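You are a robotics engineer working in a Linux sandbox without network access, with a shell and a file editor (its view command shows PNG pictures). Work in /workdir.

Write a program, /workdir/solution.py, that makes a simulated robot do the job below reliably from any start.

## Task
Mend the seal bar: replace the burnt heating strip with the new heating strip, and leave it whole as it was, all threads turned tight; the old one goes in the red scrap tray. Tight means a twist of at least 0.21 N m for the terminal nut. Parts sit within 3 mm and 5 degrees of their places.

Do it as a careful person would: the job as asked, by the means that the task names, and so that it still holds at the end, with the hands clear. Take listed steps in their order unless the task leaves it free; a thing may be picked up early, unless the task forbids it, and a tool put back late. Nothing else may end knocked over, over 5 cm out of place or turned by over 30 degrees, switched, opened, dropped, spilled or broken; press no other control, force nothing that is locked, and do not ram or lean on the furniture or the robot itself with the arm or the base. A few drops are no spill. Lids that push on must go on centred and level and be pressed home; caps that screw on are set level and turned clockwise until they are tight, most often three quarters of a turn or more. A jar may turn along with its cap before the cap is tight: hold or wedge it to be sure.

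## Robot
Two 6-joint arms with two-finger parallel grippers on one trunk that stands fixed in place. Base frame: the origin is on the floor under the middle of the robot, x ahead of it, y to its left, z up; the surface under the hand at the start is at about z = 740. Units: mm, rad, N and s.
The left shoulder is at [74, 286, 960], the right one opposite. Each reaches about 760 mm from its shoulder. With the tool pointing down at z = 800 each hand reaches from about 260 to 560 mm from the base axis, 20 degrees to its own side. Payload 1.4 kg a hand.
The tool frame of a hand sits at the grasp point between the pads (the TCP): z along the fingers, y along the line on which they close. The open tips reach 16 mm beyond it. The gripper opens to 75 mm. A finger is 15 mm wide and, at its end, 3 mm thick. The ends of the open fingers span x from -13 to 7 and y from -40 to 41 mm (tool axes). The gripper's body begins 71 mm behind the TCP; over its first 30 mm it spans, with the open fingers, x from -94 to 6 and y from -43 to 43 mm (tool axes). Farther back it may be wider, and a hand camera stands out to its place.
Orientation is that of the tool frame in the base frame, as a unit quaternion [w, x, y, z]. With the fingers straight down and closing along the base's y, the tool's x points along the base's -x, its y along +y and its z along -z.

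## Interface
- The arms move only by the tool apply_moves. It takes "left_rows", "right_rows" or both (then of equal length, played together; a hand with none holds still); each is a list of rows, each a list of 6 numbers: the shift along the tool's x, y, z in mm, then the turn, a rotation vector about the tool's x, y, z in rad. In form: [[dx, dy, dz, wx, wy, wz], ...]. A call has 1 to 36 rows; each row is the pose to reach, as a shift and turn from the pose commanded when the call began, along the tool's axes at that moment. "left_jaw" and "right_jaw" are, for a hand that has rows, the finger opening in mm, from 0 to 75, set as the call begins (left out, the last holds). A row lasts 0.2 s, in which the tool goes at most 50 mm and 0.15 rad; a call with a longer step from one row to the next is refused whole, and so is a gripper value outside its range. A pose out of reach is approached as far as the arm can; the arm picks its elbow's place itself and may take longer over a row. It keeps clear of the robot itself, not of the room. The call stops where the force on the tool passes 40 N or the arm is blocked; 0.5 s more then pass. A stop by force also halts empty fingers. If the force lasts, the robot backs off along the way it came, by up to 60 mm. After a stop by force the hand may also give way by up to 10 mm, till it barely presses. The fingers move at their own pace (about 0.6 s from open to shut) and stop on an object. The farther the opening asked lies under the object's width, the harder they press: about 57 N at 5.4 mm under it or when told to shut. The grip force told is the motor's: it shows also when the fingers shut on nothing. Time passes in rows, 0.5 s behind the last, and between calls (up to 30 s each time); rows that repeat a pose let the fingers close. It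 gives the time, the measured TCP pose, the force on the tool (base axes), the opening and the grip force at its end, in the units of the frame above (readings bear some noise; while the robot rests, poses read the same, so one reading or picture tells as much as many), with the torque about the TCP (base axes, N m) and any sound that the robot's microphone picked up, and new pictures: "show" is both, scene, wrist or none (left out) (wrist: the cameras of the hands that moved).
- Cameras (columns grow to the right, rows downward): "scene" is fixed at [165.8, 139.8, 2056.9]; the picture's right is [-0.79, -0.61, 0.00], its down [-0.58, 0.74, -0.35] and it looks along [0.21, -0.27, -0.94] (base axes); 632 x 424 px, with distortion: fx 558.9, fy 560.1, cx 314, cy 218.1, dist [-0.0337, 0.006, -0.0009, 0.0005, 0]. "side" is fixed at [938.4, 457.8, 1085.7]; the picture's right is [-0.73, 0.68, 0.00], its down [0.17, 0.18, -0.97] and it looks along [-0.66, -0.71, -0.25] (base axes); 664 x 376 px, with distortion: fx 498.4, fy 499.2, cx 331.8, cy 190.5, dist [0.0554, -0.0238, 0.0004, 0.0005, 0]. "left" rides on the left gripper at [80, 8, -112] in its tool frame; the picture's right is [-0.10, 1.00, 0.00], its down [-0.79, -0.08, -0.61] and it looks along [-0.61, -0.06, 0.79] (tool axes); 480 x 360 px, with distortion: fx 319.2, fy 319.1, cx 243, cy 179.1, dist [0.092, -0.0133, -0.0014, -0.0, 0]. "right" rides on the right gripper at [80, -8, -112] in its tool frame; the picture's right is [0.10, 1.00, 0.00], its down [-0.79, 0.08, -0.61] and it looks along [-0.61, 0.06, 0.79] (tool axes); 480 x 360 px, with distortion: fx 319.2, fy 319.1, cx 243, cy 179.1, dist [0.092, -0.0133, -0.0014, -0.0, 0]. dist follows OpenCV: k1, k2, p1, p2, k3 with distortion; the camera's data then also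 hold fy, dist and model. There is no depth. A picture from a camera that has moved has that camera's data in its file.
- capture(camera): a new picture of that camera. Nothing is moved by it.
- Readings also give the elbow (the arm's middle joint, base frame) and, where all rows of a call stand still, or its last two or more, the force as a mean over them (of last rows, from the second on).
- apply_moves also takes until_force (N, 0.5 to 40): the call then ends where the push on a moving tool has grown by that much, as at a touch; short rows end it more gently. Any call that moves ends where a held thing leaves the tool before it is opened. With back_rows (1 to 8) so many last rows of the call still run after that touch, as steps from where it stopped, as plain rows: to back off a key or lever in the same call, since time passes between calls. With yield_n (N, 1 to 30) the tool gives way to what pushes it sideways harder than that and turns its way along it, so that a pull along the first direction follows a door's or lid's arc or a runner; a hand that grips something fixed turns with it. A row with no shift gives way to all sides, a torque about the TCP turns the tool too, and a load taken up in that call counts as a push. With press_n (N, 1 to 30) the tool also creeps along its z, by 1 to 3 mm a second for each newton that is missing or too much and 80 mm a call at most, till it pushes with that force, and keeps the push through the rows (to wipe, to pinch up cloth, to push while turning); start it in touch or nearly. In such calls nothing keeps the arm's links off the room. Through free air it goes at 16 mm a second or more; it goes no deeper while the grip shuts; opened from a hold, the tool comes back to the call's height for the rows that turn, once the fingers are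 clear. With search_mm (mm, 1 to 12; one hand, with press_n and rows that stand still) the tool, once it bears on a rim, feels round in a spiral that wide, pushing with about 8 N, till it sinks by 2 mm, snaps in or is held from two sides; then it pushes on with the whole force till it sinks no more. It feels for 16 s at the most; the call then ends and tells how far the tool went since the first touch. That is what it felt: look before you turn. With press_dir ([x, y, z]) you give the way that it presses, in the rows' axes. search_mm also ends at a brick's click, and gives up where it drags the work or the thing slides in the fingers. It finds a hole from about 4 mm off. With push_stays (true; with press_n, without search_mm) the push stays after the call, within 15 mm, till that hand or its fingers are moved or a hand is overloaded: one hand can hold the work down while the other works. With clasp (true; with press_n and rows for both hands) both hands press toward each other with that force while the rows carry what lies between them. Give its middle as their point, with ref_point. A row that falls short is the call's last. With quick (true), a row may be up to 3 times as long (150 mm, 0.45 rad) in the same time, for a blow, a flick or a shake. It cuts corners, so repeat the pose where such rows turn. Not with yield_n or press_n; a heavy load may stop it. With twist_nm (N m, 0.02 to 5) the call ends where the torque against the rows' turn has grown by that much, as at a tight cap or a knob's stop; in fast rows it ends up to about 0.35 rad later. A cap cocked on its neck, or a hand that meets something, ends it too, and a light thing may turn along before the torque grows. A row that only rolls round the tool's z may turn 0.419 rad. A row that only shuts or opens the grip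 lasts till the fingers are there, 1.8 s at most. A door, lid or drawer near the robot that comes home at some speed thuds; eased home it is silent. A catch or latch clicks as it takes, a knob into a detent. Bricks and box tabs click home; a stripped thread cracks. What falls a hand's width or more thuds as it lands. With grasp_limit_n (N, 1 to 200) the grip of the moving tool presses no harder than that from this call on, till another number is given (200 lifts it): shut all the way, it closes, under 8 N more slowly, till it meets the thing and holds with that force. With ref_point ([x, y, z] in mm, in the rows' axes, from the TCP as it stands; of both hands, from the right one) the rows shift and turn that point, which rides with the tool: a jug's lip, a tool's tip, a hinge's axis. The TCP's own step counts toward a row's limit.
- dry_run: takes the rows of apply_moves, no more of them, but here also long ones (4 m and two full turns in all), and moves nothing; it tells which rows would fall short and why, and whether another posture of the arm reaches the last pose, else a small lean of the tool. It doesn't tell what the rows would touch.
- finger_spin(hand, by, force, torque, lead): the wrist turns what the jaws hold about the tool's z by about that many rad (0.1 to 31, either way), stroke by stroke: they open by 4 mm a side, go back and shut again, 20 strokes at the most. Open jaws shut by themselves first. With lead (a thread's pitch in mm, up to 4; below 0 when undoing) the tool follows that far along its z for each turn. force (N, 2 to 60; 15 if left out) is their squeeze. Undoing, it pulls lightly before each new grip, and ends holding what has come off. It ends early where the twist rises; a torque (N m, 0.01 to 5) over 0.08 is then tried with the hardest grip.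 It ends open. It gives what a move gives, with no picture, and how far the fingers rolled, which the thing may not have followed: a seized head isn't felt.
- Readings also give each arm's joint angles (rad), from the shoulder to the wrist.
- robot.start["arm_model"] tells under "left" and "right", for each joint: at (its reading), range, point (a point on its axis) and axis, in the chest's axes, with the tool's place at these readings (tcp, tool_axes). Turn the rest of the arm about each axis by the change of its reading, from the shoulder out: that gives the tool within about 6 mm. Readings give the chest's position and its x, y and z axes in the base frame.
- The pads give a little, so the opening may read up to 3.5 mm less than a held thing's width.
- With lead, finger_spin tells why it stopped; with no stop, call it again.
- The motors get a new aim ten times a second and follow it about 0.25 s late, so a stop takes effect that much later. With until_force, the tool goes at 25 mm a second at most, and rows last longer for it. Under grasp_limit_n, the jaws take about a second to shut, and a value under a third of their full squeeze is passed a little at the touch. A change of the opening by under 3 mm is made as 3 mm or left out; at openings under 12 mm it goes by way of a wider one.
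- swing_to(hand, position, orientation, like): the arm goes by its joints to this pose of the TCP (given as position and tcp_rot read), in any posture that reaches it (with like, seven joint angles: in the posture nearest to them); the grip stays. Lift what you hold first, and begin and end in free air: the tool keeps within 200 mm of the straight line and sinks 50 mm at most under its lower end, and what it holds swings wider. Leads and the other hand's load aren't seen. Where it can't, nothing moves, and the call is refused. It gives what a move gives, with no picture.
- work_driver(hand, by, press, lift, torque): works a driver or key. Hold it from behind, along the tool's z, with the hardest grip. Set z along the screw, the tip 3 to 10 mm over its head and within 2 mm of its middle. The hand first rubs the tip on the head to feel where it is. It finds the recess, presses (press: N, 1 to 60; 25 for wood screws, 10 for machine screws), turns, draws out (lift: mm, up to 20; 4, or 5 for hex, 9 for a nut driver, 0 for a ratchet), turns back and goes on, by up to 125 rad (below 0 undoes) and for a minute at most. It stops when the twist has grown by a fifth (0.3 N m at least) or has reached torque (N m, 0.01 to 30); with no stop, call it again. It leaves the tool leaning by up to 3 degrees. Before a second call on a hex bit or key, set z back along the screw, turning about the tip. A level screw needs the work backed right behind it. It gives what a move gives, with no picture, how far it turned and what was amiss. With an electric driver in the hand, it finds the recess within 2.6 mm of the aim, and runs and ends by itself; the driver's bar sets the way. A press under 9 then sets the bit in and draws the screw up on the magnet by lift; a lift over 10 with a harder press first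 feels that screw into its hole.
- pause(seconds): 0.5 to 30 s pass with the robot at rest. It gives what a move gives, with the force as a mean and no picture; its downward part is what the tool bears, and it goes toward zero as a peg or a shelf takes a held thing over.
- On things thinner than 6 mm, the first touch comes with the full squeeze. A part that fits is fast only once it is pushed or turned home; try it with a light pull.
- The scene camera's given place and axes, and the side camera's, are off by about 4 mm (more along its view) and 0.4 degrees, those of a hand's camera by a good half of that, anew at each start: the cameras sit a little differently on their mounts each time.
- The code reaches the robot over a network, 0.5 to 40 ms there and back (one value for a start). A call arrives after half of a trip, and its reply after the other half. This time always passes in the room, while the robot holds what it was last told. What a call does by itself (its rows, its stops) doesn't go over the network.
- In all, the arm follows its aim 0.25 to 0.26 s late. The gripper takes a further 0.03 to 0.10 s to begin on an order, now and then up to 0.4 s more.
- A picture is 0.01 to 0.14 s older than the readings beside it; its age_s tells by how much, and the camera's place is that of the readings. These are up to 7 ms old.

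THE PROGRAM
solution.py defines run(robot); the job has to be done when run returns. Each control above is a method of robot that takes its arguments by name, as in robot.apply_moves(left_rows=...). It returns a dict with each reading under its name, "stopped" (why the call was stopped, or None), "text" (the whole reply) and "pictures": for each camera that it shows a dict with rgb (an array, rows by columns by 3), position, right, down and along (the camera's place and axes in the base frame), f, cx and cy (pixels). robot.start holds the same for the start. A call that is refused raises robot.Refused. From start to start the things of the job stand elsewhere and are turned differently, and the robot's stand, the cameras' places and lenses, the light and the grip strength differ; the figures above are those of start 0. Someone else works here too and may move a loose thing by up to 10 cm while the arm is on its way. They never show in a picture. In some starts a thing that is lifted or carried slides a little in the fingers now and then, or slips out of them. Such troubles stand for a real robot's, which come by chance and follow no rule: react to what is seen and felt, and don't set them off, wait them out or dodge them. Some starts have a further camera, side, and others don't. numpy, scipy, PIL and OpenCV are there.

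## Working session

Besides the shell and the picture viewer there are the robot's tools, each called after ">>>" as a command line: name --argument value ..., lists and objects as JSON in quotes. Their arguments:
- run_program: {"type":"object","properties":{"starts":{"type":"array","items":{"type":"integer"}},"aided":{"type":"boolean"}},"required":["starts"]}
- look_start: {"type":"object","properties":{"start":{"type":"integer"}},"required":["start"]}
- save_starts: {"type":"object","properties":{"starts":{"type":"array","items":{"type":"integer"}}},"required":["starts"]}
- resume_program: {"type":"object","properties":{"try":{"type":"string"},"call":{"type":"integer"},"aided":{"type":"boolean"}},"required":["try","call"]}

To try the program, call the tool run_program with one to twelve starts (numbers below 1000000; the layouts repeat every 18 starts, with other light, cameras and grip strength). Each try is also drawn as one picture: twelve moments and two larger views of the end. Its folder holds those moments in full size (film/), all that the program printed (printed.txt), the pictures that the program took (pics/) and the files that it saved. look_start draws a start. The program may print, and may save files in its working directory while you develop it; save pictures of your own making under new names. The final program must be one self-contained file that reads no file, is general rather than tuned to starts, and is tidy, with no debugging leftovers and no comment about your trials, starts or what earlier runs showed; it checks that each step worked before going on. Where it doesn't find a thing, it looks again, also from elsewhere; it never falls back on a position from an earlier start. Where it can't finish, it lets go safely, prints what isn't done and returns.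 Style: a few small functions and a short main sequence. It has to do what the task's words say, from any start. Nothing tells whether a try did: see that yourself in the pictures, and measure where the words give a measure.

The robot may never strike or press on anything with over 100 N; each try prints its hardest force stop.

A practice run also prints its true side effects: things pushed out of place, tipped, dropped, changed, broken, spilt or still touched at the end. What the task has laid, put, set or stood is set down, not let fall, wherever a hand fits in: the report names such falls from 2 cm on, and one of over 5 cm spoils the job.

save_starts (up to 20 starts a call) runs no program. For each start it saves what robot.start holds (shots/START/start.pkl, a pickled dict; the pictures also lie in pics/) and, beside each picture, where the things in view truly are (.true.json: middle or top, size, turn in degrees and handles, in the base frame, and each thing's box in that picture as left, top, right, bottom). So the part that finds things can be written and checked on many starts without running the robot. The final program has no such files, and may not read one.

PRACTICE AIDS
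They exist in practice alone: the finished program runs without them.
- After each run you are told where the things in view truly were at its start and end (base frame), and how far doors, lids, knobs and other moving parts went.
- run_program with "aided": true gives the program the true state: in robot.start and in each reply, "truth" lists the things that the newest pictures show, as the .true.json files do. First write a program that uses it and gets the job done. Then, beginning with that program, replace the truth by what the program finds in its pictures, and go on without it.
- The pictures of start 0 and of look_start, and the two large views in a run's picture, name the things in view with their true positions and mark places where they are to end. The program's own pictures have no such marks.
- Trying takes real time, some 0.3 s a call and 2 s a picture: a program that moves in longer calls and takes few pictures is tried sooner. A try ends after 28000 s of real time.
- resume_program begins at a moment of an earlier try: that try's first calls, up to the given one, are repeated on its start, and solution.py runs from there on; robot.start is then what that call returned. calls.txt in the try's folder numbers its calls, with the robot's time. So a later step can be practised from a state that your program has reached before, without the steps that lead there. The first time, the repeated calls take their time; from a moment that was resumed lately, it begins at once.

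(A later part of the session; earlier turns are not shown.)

```bash
cd /workdir/dev && wc -l main.py && sed -n 1,520p main.py
```

```text
1486 main.py
"""Replaces the burnt heating strip of a seal bar.

Every part is known as a small solid model. The scene camera finds the parts roughly. The hand cameras then lay the
models' outlines on their pictures, which tells where a part is, how it sits in the fingers and how far the arm's own
readings are off. Poses are 4 x 4 matrices; lengths are in mm and angles in rad.
"""
from contextlib import suppress
from copy import copy
from itertools import chain, product

import cv2
import numpy as np
from numpy.linalg import inv, norm
from scipy.linalg import block_diag
from scipy.ndimage import distance_transform_edt, label
from scipy.spatial import ConvexHull
from scipy.spatial.transform import Rotation

TABLE = 740.0       # height of the bench
STUD = 158.0        # the two studs stand this far from the middle of the bar
STUD_TOP = 65.0     # heights over the bench: the top of a stud,
SHANK = 54.0        # the shoulder under its thread
CARRY = 90.0        # and the level at which things are carried
CELL = 3.0          # grain of the map of the bench
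MAP = np.mgrid[60:820:CELL, -640:500:CELL].transpose(1, 2, 0)
LEANS = np.radians([0, 12, 22, 30, 38, 45])    # of the hand at work,
TILTS = np.radians(np.linspace(-30, 48, 6))    # and when it turns a fallen part over
NUT_TURNS = 6.0     # turns between a tight nut and a free one, at 1 mm a turn
BESIDE = 5.5        # a part that sinks farther than this from a stud has missed it
ALOOF = 0.75        # a part between the fingers looks so much farther off than it is
FAINT = 0.2         # share of its outline by which a part counts as glimpsed,
SEEN = 0.33         # as seen
CLEAR = 0.47        # and as seen clearly
TIGHT = 0.38        # twist (N m) to be read at a tight nut, with the friction of the wrist,
AMPLE = 0.46        # and the one at which to stop at once
ATTEMPTS = 8
BEAM = (185, 455, 880)    # the beam that bears the arms, with some room round it, ends at this x, y and z
DOWN = np.diag([-1.0, 1, -1, 1])    # the tool, pointing down
TAPS = [0.85 * k ** 0.5 * np.array([np.cos(2.4 * k), np.sin(2.4 * k)]) for k in range(28)]    # where to feel for a stud


class Mishap(Exception):
    """A step did not work out."""


# ---------------------------------------------------------------- poses

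def pose(p=(0, 0, 0), turn=(0, 0, 0)):
    T = np.eye(4)
    T[:3, :3] = turn if np.shape(turn) == (3, 3) else Rotation.from_rotvec(turn).as_matrix()
    T[:3, 3] = p
    return T


def flat(x=0.0, y=0.0, z=0.0, yaw=0.0):
    c, s = np.cos(yaw), np.sin(yaw)
    return np.array([[c, -s, 0, x], [s, c, 0, y], [0, 0, 1, z], [0, 0, 0, 1.0]])


def pinch(p, heading=0.0, lean=0.0):
    """The tool pose with the fingertips at p, pointing down and leaning so that they point towards the heading."""
    return flat(*p, heading) @ pose(turn=(0, np.pi - lean, 0)) @ flat(1.2 - 6.1 * lean, 0, -14.7)


def gap(A, B):
    """The shift and turn that lead from pose B to pose A."""
    return np.r_[A[:3, 3] - B[:3, 3], Rotation.from_matrix(A[:3, :3] @ B[:3, :3].T).as_rotvec()]


def nudge(T, v):
    return pose(T[:3, 3] + v[:3], Rotation.from_rotvec(v[3:]).as_matrix() @ T[:3, :3])


def heading_of(T):
    return np.arctan2(T[1, 0], T[0, 0])


def up(T, height):
    return flat(z=height) @ T


def carry(T, points):
    return np.asarray(points, float) @ T[:3, :3].T + T[:3, 3]


def unit(v):
    return v / (norm(v, axis=-1, keepdims=True) + 1e-12)


def dot(a, b):
    return (a * b).sum(-1)


def levered(v):
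    """Maps a small motion about one point to the same motion about the point v away."""
    return np.block([[np.eye(3), np.cross(np.eye(3), v).T], [np.zeros((3, 3)), np.eye(3)]])


def cell_of(p):
    cells = np.clip(np.rint((p[..., :2] - MAP[0, 0]) / CELL), 0, np.array(MAP.shape[:2]) - 1).astype(int)
    return cells[..., 0], cells[..., 1]


def depth_in(area):
    """How far each cell of the map lies inside an area; negative outside."""
    return CELL * (distance_transform_edt(area) - distance_transform_edt(~area))


def leeway(*sigma):
    """The covariance of a pose, from three deviations in mm and three in degrees."""
    return np.diag(np.square(np.multiply(sigma, [1, 1, 1, *[np.pi / 180] * 3]))) + 1e-12 * np.eye(6)


def loose(mm, degrees):
    return leeway(mm, mm, 0.1, 0, 0, degrees)


# ---------------------------------------------------------------- models

GREEN, STEEL, BRASS, BLACK = (105, 135, 115), (150, 150, 150), (140, 105, 25), (35, 36, 38)
TAN, MICA, BURNT, BROWN, RED = (145, 105, 62), (170, 155, 120), (70, 50, 42), (62, 36, 28), (130, 35, 35)
PLATE = (151, 151, 151)
FLANKS = {BRASS: (90, 85, 25), PLATE: GREEN}    # upright faces of metal mirror the bench


def tone(colour):
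    return np.log(np.add(colour, 20.0))


class Solid:
    """A convex body, with points along its edges (place, step to the next one, normals of both faces)."""

    def __init__(self, corners, colour, spacing=3.0):
        hull = ConvexHull(corners)
        self.corners, self.planes = hull.points[hull.vertices], np.unique(hull.equations.round(6), axis=0)
        self.tones = tone(np.where(np.abs(self.planes[:, 2:3]) > 0.5, colour, FLANKS.get(colour, colour)))
        rows = []
        for (i, k), j in np.ndenumerate(hull.neighbors):
            n1, n2 = hull.equations[[i, j], :3]
            if spacing and i < j and n1 @ n2 < 0.9999:
                a, b = hull.points[np.delete(hull.simplices[i], k)]
                count = int(norm(b - a) / spacing) + 1
                rows += [[a + (b - a) * (s + 0.5) / count, (b - a) / count, n1, n2] for s in range(count)]
        self.edges = np.reshape(rows, (-1, 4, 3))


def box(x, y, z, colour, spacing=3.0):
    return Solid([(a, b, c) for a in x for b in y for c in z], colour, spacing)


def disc(x, radius, z, colour):
    turns = np.linspace(0, 2 * np.pi, 32 if radius > 6 else 16, endpoint=False)
    return Solid([(x + radius * np.cos(a), radius * np.sin(a), c) for a in turns for c in z], colour, 2.0)


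def finger(side):
    """Only the tip has edges to be looked for; the rest just hides things."""
    cuts = [(14.7, -7, 0, 2.7), (-8, -26.4, 0.3, 6.7), (-45, -64, 0.3, 21), (-70, -94, -2, 30)]
    rings = [[(x, side * y, z) for x in (4.6, back) for y in (inner, outer)] for z, back, inner, outer in cuts]
    return [Solid(rings[k] + rings[k + 1], BLACK, 0 if k else 1.5) for k in range(3)]


ENDS = (1, -1)
YAWS = [flat(yaw=k * np.pi / 9) for k in range(18)]
FINGERS = {side: finger(side) for side in ENDS}
PALM = [box((-94, 6), (-70, 70), (-100, -60), BLACK, 0)]
STAND = [box((-82, 160), (-430, 430), (793, 858), BLACK, 0)]
JIG = [box((-189.7, 189.7), (-33.5, 33.5), (0, 4), PLATE, 5)] + [
    box(np.multiply(a, x), np.multiply(b, y), (4, 18.7), STEEL)
    for a in ENDS for b in ENDS for x, y in (((161.5, 179), (19.5, 25.1)), ((179, 184.2), (2.5, 25.1)))]
BAR = [box((-175, 175), (-15.8, 15.8), (4, 26), STEEL, 4), box((-148, 148), (-3.5, 3.5), (26, 36), BROWN, 4)] + [
    disc(a * STUD, *rest) for a in ENDS
    for rest in ((10, (26, 36), BROWN), (2.95, (36, STUD_TOP), STEEL))]
EYELETS = [disc(a * STUD, 11, (0.5, 3.6), BRASS) for a in ENDS]
NEW_STRIP, OLD_STRIP = ([box((-148.5, 148.5), (-7, 7), (0, 4), colour, 4)] + EYELETS for colour in (MICA, BURNT))
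COVER = [box((-144, 144), (-10.9, 10.9), (13, 16), TAN)] + [box((-144, 144), (a * 8, a * 10.9), (0, 13), TAN) for a in ENDS]
CLAMP = [box((-13, 13), (-13, 13), (0, 14), BLACK, 2), box((13, 26), (-13, 13), (3.5, 14), BLACK, 2),
         disc(0, 3.7, (-0.02, 14.02), (8, 8, 8))]
NUT = [disc(0, 14.04, (5, 16), BRASS), disc(0, 7, (0, 5), BRASS), disc(0, 3.4, (-0.02, 16.02), (55, 52, 20))]
REST = [box((-102, 102), (-13, 13), (0, 3), PLATE, 5)] + [box((a * 102, a * 118), (-50, 50), (0, 14), PLATE) for a in ENDS]
TRAY = [box((-186, 186), (-39, 39), (0, 4), RED, 0)] + [    # only the outside of its rim shows as an edge
    box(np.multiply(a, x), np.multiply(a, y), z, RED, spacing) for a in ENDS for x, y, z, spacing in (
        ((-186, 186), (35, 41.5), (0, 24), 0), ((-176, 176), (41, 41.8), (22, 24), 5),
        ((183, 189), (-38, 38), (0, 24), 0), ((188.5, 189.3), (-28, 28), (22, 24), 3))]


class Part:
    """A thing and its place. `turns` are the yaws at which it looks the same, `falls` the other ways in which it can
    lie, `span` its length and width between the fingers, `grips` the points and headings at which the fingertips may
    hold it, `spare` more of these that only serve off the bar, `core` the point by which it is turned over, `seat` its
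    place on the bar, `rims` the levels at which it may catch on the way there and `tail` the distance to the end of a
    long part."""

    def __init__(self, name, solids, place=None, turns=2, falls=(), span=(0, 0), grips=(), spare=(), core=(0, 0, 0),
                 seat=np.eye(4), rims=(), tail=0.0):
        self.name, self.solids, self.place = name, solids, place
        self.span, self.grips, self.spare, self.core, self.seat, self.tail = span, grips, spare, core, seat, tail
        self.rims = np.subtract(rims, seat[2, 3])
        self.spine = np.outer(np.linspace(-tail, tail, 7 if tail else 1), (1, 0, 0))
        self.turns = [flat(yaw=2 * np.pi * k / turns) for k in range(turns)]
        self.rests = [pose(turn=np.radians((roll, pitch, 0))) for roll, pitch in ((0, 0), *falls)]
        self.lay = self.refuge = None     # where it last lay, and where it can be set down
        self.lost = self.astray = False   # whether it has to be found anew, and whether it may lie askew on something
        self.undone = 0.0                 # the turns by which it is unscrewed

    def at(self, place):
        twin = copy(self)
        twin.place = place
        return twin

    def moved(self, motion):
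        return self.at(motion @ self.place)

    def corners(self):
        return carry(self.place, np.concatenate([solid.corners for solid in self.solids]))

    def width(self, grip):
        return norm(self.span * grip[:2, 1])

    def resting(self, place, level):
        """The place, raised or lowered till the part touches the level."""
        return up(place, level - self.at(place).corners()[:, 2].min())

    def fallen(self):
        return self.astray or self.place[2, 2] < 0.999


# ---------------------------------------------------------------- seeing

class View:
    """A picture and the place of its camera."""

    def __init__(self, pic, place=None):
        self.pic, self.rgb, self.f, self.slopes = pic, pic["rgb"].astype(np.float32), pic["f"], {}
        axes = Rotation.from_matrix(np.column_stack([pic["right"], pic["down"], pic["along"]])).as_matrix()
        self.place = pose(pic["position"], axes) if place is None else place

    def pixels(self, xy):
        k1, k2, p1, p2, k3 = self.pic.get("dist", np.zeros(5))
        x, y = xy[..., 0], xy[..., 1]
        r2 = np.minimum(x * x + y * y, 1.5)
        k = 1 + r2 * (k1 + r2 * (k2 + r2 * k3))
        u = x * k + 2 * p1 * x * y + p2 * (r2 + 2 * x * x)
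        v = y * k + 2 * p2 * x * y + p1 * (r2 + 2 * y * y)
        return np.stack([self.f * u + self.pic["cx"], self.pic.get("fy", self.f) * v + self.pic["cy"]], -1)

    def shows(self, xy):
        px = self.pixels(xy)
        return ((px > 3) & (px < np.array(self.rgb.shape[1::-1]) - 4)).all(-1)

    def sample(self, image, xy):
        return cv2.remap(image, self.pixels(xy).astype(np.float32), None, cv2.INTER_LINEAR)

    def slope(self, blur):
        """The colour gradients along columns and rows, relative to the brightness round about."""
        if blur not in self.slopes:
            smooth = cv2.GaussianBlur(self.rgb, (0, 0), blur)
            level = cv2.GaussianBlur(self.rgb, (0, 0), 3 + 1.5 * blur) + 0.18 * self.rgb.mean()
            gain = 2.5 * np.hypot(blur, 1.0) / 8
            self.slopes[blur] = [cv2.Sobel(smooth, cv2.CV_32F, *d) * gain / level for d in ((1, 0), (0, 1))]
        return self.slopes[blur]

    def rays(self, z):
        """The rays to the cells of the map at the level z."""
        c = carry(inv(self.place), np.insert(MAP, 2, z, axis=2))
        return c[..., :2] / np.maximum(c[..., 2:], 1)

    def from_above(self, z):
        """The picture laid out on the map at the level z, in tones relative to the bench's green; nan where unseen."""
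        rgb, shown = self.sample(cv2.GaussianBlur(self.rgb, (0, 0), 0.7), self.rays(z)), self.shows(self.rays(z))
        greenness = 3 * rgb[..., 1] - 2 * rgb[..., 0] - rgb[..., 2]
        bench = np.median(rgb[shown & (greenness >= np.percentile(greenness[shown], 80))], axis=0)
        return np.where(shown[..., None], tone(rgb * np.divide(GREEN, bench)) - tone(GREEN), np.nan)

    def bare(self):
        """The cells of the map in which the picture shows the bench itself."""
        tones = cv2.medianBlur(np.float32(np.nan_to_num(self.from_above(TABLE), nan=-9)), 3)
        return (np.abs(tones - tones.mean(2, keepdims=True)).max(2) < 0.07) & (np.abs(tones.mean(2) + 0.1) < 0.5)

    def drawn(self, parts, z):
        """The picture from above as it would be with nothing but the parts on the bench."""
        tones = cast(self.place, parts, self.rays(z).reshape(-1, 2))[1] - tone(GREEN)
        return cv2.GaussianBlur(tones.reshape(*MAP.shape[:2], 3), (0, 0), 0.9)


def cast(camera, parts, xy):
    """The depth, tone and normal of what the rays through xy meet first."""
    rays = np.c_[xy, np.ones(len(xy))]
    depth, tones, normal = np.full(len(xy), 1e5), np.tile(tone(GREEN), (len(xy), 1)), np.zeros((len(xy), 3))
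    for part in parts:
        T = inv(camera) @ part.place
        for solid in part.solids:
            c, hit = carry(T, solid.corners), np.arange(len(xy))
            if c[:, 2].min() > 1:
                span = c[:, :2] / c[:, 2:]
                hit = np.flatnonzero(((xy >= span.min(0)) & (xy <= span.max(0))).all(1))
            n = solid.planes[:, :3] @ T[:3, :3].T
            rate = rays[hit] @ n.T + 1e-12
            t = (n @ T[:3, 3] - solid.planes[:, 3]) / rate
            entries = np.where(rate < 0, t, -np.inf)
            enter = entries.max(1)
            good = (enter < np.where(rate > 0, t, np.inf).min(1)) & (enter > 0) & (enter < depth[hit])
            hit, face = hit[good], entries.argmax(1)[good]
            depth[hit], tones[hit], normal[hit] = enter[good], solid.tones[face], n[face]
    return depth, tones, normal


class Outline:
    """The points on the edges of the movers that a view should show, with the change of colour expected at each."""

    def __init__(self, view, movers, others):
        rows = []
        for part in movers:
            T = inv(view.place) @ part.place
            rows.append(np.concatenate([solid.edges for solid in part.solids]) @ T[:3, :3].T)
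            rows[-1][:, 0] += T[:3, 3]
        P, along, n1, n2 = np.concatenate(rows).transpose(1, 0, 2)
        front1, front2 = (P * n1).sum(1) < 0, (P * n2).sum(1) < 0
        keep = np.where((n1 * n2).sum(1) < 0.85, front1 | front2, front1 != front2) & (P[:, 2] > 30)
        keep[keep] = view.shows(P[keep, :2] / P[keep, 2:])
        P, along = P[keep], along[keep]
        xy = P[:, :2] / P[:, 2:]
        step = (along[:, :2] - xy * along[:, 2:]) / P[:, 2:] * view.f
        across = unit(step[:, ::-1] * [1, -1])
        rays = np.concatenate([xy + across * s / view.f for s in (0, -1.5, 1.5)])
        depth, tones, normal = (np.split(a, 3) for a in cast(view.place, movers + others, rays))
        change = tones[2] - tones[1]
        keep = (depth[0] > P[:, 2] - 0.3) & (change.any(1) | (norm(np.cross(normal[1], normal[2]), axis=1) > 0.7))
        brighter = change.mean(1, keepdims=True)
        unsure = np.abs(brighter) < 0.45    # gloss and shade may make either side the brighter one
        seek, either = unit(change - np.where(unsure, 1, 0.8) * brighter), 0.6 * unsure[:, 0]
        contrast = 0.6 * (seek * change).sum(1) + 0.2 * either
        weight = np.minimum(norm(step, axis=1) / 5, 1) * np.minimum(contrast / 0.25, 1)
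        self.view, self.P, self.xy, self.across, self.weight = view, P[keep], xy[keep], across[keep], weight[keep]
        self.seek, self.either = np.float32(seek / contrast[:, None])[keep], np.float32(either / contrast)[keep]

    def match(self, xy, blur, pick=slice(None)):
        """How much of the expected change the picture has at xy (guesses by points by 2)."""
        across = np.float32(self.across[pick])
        slope = sum(self.view.sample(image, xy) * across[:, [k]] for k, image in enumerate(self.view.slope(blur)))
        return np.einsum("hnc,nc->hn", slope, self.seek[pick]) + np.abs(slope @ np.full(3, 1 / 3, "f")) * self.either[pick]

    def motion(self, frame):
        """How the points move in the picture with shifts along and turns about the axes of the frame."""
        F = inv(self.view.place) @ frame
        axes, lever = F[:3, :3].T, self.P - F[:3, 3]
        d = np.stack([np.broadcast_to(a, lever.shape) for a in axes] + [np.cross(a, lever) for a in axes])
        return (d[..., :2] - self.xy * d[..., 2:]) / self.P[:, 2:]

    def measure(self, reach):
        """For each point, the pixels to the nearest fitting edge of the picture and how clear that edge is."""
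        s = np.arange(-reach, reach + 0.1, 0.5)
        r = self.match(self.xy + s[:, None, None] * self.across / self.view.f, 0.7)
        peak = (r[1:-1] >= r[:-2]) & (r[1:-1] > r[2:])
        worth = np.where(peak, np.tanh(r[1:-1]), 0) * np.exp(-1.1 * (s[1:-1, None] / reach) ** 2)
        k, i = worth.argmax(0) + 1, np.arange(len(self.xy))
        a, b, c = r[k - 1, i], r[k, i], r[k + 1, i]
        offset = s[k] + 0.25 * np.clip((a - c) / np.minimum(a - 2 * b + c, -1e-6), -1, 1)
        return offset, np.where(worth.max(0) > 0, np.clip(1.5 * np.tanh(b) - 0.3, 0, 1), 0)

    def guess(self, frame, root, tries):
        """The best of many random motions, refined on ever sharper pictures."""
        rng = np.random.default_rng(0)
        pick = rng.permutation(len(self.P))[:250]
        J, weight = np.tensordot(root.T, self.motion(frame)[:, pick], 1), self.weight[pick]
        pull = (J * self.across[pick]).sum(2) * self.view.f
        guesses = np.r_[np.zeros((1, 6)), rng.normal(size=(tries, 6)) * 1.2]
        for blur, scatter in ((3, 5), (3, 3), (3, 2), (1.5, 1.5), (1.5, 1), (1.5, 0.7), (0.7, 0.5), (0.7, 0.5)):
            r = np.tanh(np.maximum(self.match(self.xy[pick] + np.tensordot(guesses, J, 1), blur, pick), -0.2))
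            score = r @ weight / weight.sum() - (0.003 + 0.6 / self.weight.sum()) * (guesses ** 2).sum(1)
            best = guesses[np.argsort(-score)[:30]]
            spread = np.linalg.cholesky(inv(pull @ pull.T / len(pick) * 4 / scatter ** 2 + np.eye(6) * 5 / scatter))
            guesses = np.r_[best, np.repeat(best, 15, 0) + rng.normal(size=(450, 6)) @ spread.T]
        return root @ best[0]


def fit(view, movers, others, frame, doubt, tries=600):
    """Lays the outline of the movers on the picture, within the doubt about their pose along the axes of the frame.
    Gives the motion that does it, the share of the outline that was found and what that tells about the pose."""
    x, prior = np.zeros(6), inv(doubt)
    for reach in [0, 0] * (tries > 0) + [4, 3, 2.5, 2.5]:
        motion, here = frame @ pose(x[:3], x[3:]) @ inv(frame), frame @ pose(x[:3])
        outline = Outline(view, [part.moved(motion) for part in movers], others)
        if outline.weight.sum() < 6:
            return np.eye(4), 0.0, np.zeros((6, 6))
        if not reach:
            x += outline.guess(here, np.linalg.cholesky(doubt) * (0.4 if x.any() else 1), tries)
            continue
        offset, clear = outline.measure(reach)
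        J, step = (outline.motion(here) * outline.across).sum(2).T * view.f, np.zeros(6)
        for _ in range(6):
            w = outline.weight * clear / (1 + ((offset - J @ step) / (reach / 4)) ** 2)
            info = J.T @ (J * w[:, None])
            step = np.linalg.solve(info + prior, J.T @ (w * offset) - prior @ x)
        x += step
    share = outline.weight @ (clear * (np.abs(offset - J @ step) < 1.2)) / (outline.weight.sum() + 2)
    return frame @ pose(x[:3], x[3:]) @ inv(frame), share, info


def wary_fit(view, movers, others, frame, narrow, wide, margin):
    """The fit within the narrow doubt, unless one within the wide doubt finds more of the outline by the margin."""
    near = fit(view, movers, others, frame, narrow, 1000)
    far = fit(view, movers, others, frame, wide, 3000) if near[1] + margin < 0.8 else near
    return far if far[1] > near[1] + margin else near


def likely_places(view, movers, odds, backdrop=None):
    """Some places for the first mover at which a drawing of all the movers best explains how the picture differs from
    a backdrop, or from the bare bench. Each comes with its likeness, weighted by the odds of its cell of the map."""
    origin = movers[0].place[:3, 3]
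    corners = np.concatenate([part.corners() for part in movers])
    size = int(norm(corners - origin, axis=1).max() / CELL) + 6
    grid = (np.indices((2 * size + 1,) * 2) - size) * CELL
    depth, tones, _ = cast(pose(origin + [0, 0, 5000], (np.pi, 0, 0)), movers, grid.reshape(2, -1).T * [1, -1] / 5000)
    solid, by_hue = (depth < 1e4).reshape(grid.shape[1:]), np.eye(3) - 0.2
    drawing = np.dstack([(tones - tone(GREEN)).reshape(*solid.shape, 3) @ by_hue, solid, distance_transform_edt(~solid) < 3])
    drawing = cv2.GaussianBlur(np.float32(drawing), (0, 0), 0.7)
    level = origin[2] + 5000 - np.median(depth[depth < 1e4])
    behind = np.nan_to_num(backdrop(level)) @ by_hue if backdrop else np.zeros((*odds.shape, 3))
    change = np.nan_to_num(view.from_above(level)) @ by_hue - behind
    seen = np.float32(np.dstack([2 * change, -2 * dot(change, behind), dot(change, change), -2 * behind, dot(behind, behind)]))
    best, yaws = np.zeros((2, *MAP.shape[:2]))
    for yaw in np.arange(-np.pi / len(movers[0].turns), np.pi / len(movers[0].turns), 2.0 / size):
        turned = cv2.warpAffine(drawing, cv2.getRotationMatrix2D((size, size), np.degrees(yaw), 1), solid.shape)
        tones, covered, near = np.split(turned, [3, 4], axis=2)
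        kernels = np.dstack([tones, covered, near, tones * covered, covered ** 2])
        sums = [cv2.filter2D(seen[..., k], -1, kernels[..., k]) for k in range(9)]
        likeness = odds * sum(sums[:4]) / (sum(sums[4:]) + 1.05 * (tones ** 2).sum())
        yaws[likeness > best], best = yaw, np.maximum(best, likeness)
    for _ in range(4):
        cell = np.unravel_index(best.argmax(), best.shape)
        if best[cell] > 0.35:
            yield best[cell], flat(*MAP[cell], 0, yaws[cell]) @ flat(*-origin[:2]) @ movers[0].place
        best[norm(MAP - MAP[cell], axis=2) < 30] = 0


def search(view, movers, others, odds):
    """Motions that bring the movers to where the picture seems to show them, each with how surely it does."""
    for likeness, place in likely_places(view, movers, odds):
        rough = place @ inv(movers[0].place)
        fine, share, _ = fit(view, [part.moved(rough) for part in movers], others, pose(place[:3, 3]), loose(6, 1.5))
        yield (likeness + share) / 2, fine @ rough


# ---------------------------------------------------------------- the arms

class Errors:
    """Learns from sightings how far a hand truly is from where it is read. It is a Gaussian process over the offsets
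    of the joints, their sag under the hand's weight, an offset of the whole stand and one of the tool. The joints'
    offsets also change with the posture and partly with each move."""
    FIXED = np.r_[np.radians([0.6, 0.6, 0.6, 2.5, 1.5, 3.3]), np.radians([0, 0.15, 0.15, 0.7, 0.5, 0.5]),
                  10, 10, 3, np.radians([0.6, 0.6, 0.3]), 2, 2, 2.5, np.radians([0.25, 0.25, 0.25])] ** 2
    BY_POSTURE = np.r_[np.radians([0.13, 0.15, 0.08, 0.12, 0.2, 0.2]), np.zeros(18)] ** 2
    PASSING = np.r_[np.radians([0.13, 0.07, 0.04, 0.06, 0.06, 0.06]), np.zeros(18)] ** 2

    def __init__(self):
        self.states, self.errors, self.noises = [np.zeros((0, 6)), np.zeros(0), np.zeros((0, 6, 24))], [], []
        self.inverse, self.weights = np.zeros((0, 0)), np.zeros(0)

    def kinship(self, a, b):
        apart = ((a[0][:, None] - b[0]) ** 2).sum(2)[..., None]
        fresh = 0.7 ** np.abs(a[1][:, None] - b[1])[..., None]
        shared = self.FIXED + self.BY_POSTURE * np.exp(-apart) + self.PASSING * np.exp(-10 * apart) * fresh
        blocks = (a[2][:, None] * shared[:, :, None]) @ b[2].transpose(0, 2, 1)
        return blocks.transpose(0, 2, 1, 3).reshape(6 * len(a[0]), 6 * len(b[0]))

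    def mean(self, state):
        return self.kinship(state, self.states) @ self.weights

    def doubt(self, state):
        k = self.kinship(state, self.states)
        return self.kinship(state, state) - k @ self.inverse @ k.T

    def learn(self, state, error, noise):
        self.states = [np.concatenate(pair)[-120:] for pair in zip(self.states, state)]
        self.errors, self.noises = [*self.errors, error][-120:], [*self.noises, noise][-120:]
        self.inverse = inv(self.kinship(self.states, self.states) + block_diag(*self.noises))
        self.weights = self.inverse @ np.concatenate(self.errors)


class Arm:
    """One arm. Its goals are true poses of the tool; it allows for the errors of its readings and for friction."""
    JOINTS = [0, 1, 3, 4, 5, 6]
    PLAY = 0.003       # backlash of the first joint
    STRETCHED = 0.3    # the least bend of the elbow
    HULL = [(97, 0, -111), (55, 0, -70), (6, 50, -70), (6, -50, -70), (-94, 35, -56), (-94, -35, -56), (0, 0, -260)]

    def __init__(self, robot, side, waiting):
        start, model = robot.start, robot.start["arm_model"][side]
        chest = pose(start["chest position"], Rotation.from_matrix(np.transpose(start["chest axes"])).as_matrix())
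        self.robot, self.side, self.waiting = robot, side, waiting
        self.zero, self.limits, axes, points = (np.array(model[k])[self.JOINTS] for k in ("at", "range", "axis", "point"))
        self.axes, self.points = unit(axes @ chest[:3, :3].T), carry(chest, points)
        self.tool = chest @ pose(model["tcp"], Rotation.from_matrix(np.transpose(model["tool_axes"])).as_matrix())
        self.errors, self.moves, self.bias, self.link = Errors(), 0, np.zeros(6), self.zero[0]
        self.berth, self.hazards = self.folded(waiting)[:2, 3], np.zeros(MAP.shape[:2])
        self.load = self.width = self.hold = self.gripped = self.aside = self.view = self.other = None
        self.halt(start)
        self.mount = inv(self.where()) @ View(start["pictures"][side]).place

    def chain(self, q):
        """The tool's pose as read at the joint angles q, and its Jacobian."""
        T, axes, points, turns = np.eye(4), [], [], Rotation.from_rotvec(self.axes * (q - self.zero)[:, None])
        for axis, point, R in zip(self.axes, self.points, turns.as_matrix()):
            axes.append(T[:3, :3] @ axis)
            points.append(carry(T, point))
            T = T @ pose(point - R @ point, R)
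        T = T @ self.tool
        return T, np.c_[np.cross(axes, T[:3, 3] - np.array(points)), axes].T

    def solve(self, goal, q, rounds=30):
        """Joint angles near q at which the tool is read at the goal, and by how much they miss it."""
        scale = np.array([1, 1, 1, 200, 200, 200.0])
        for _ in range(rounds):
            T, J = self.chain(q)
            miss, J = gap(goal, T) * scale, J * scale[:, None]
            if norm(miss) < 0.02:
                break
            give = inv(J.T @ J + 9 * np.eye(6))
            step = give @ J.T @ miss
```

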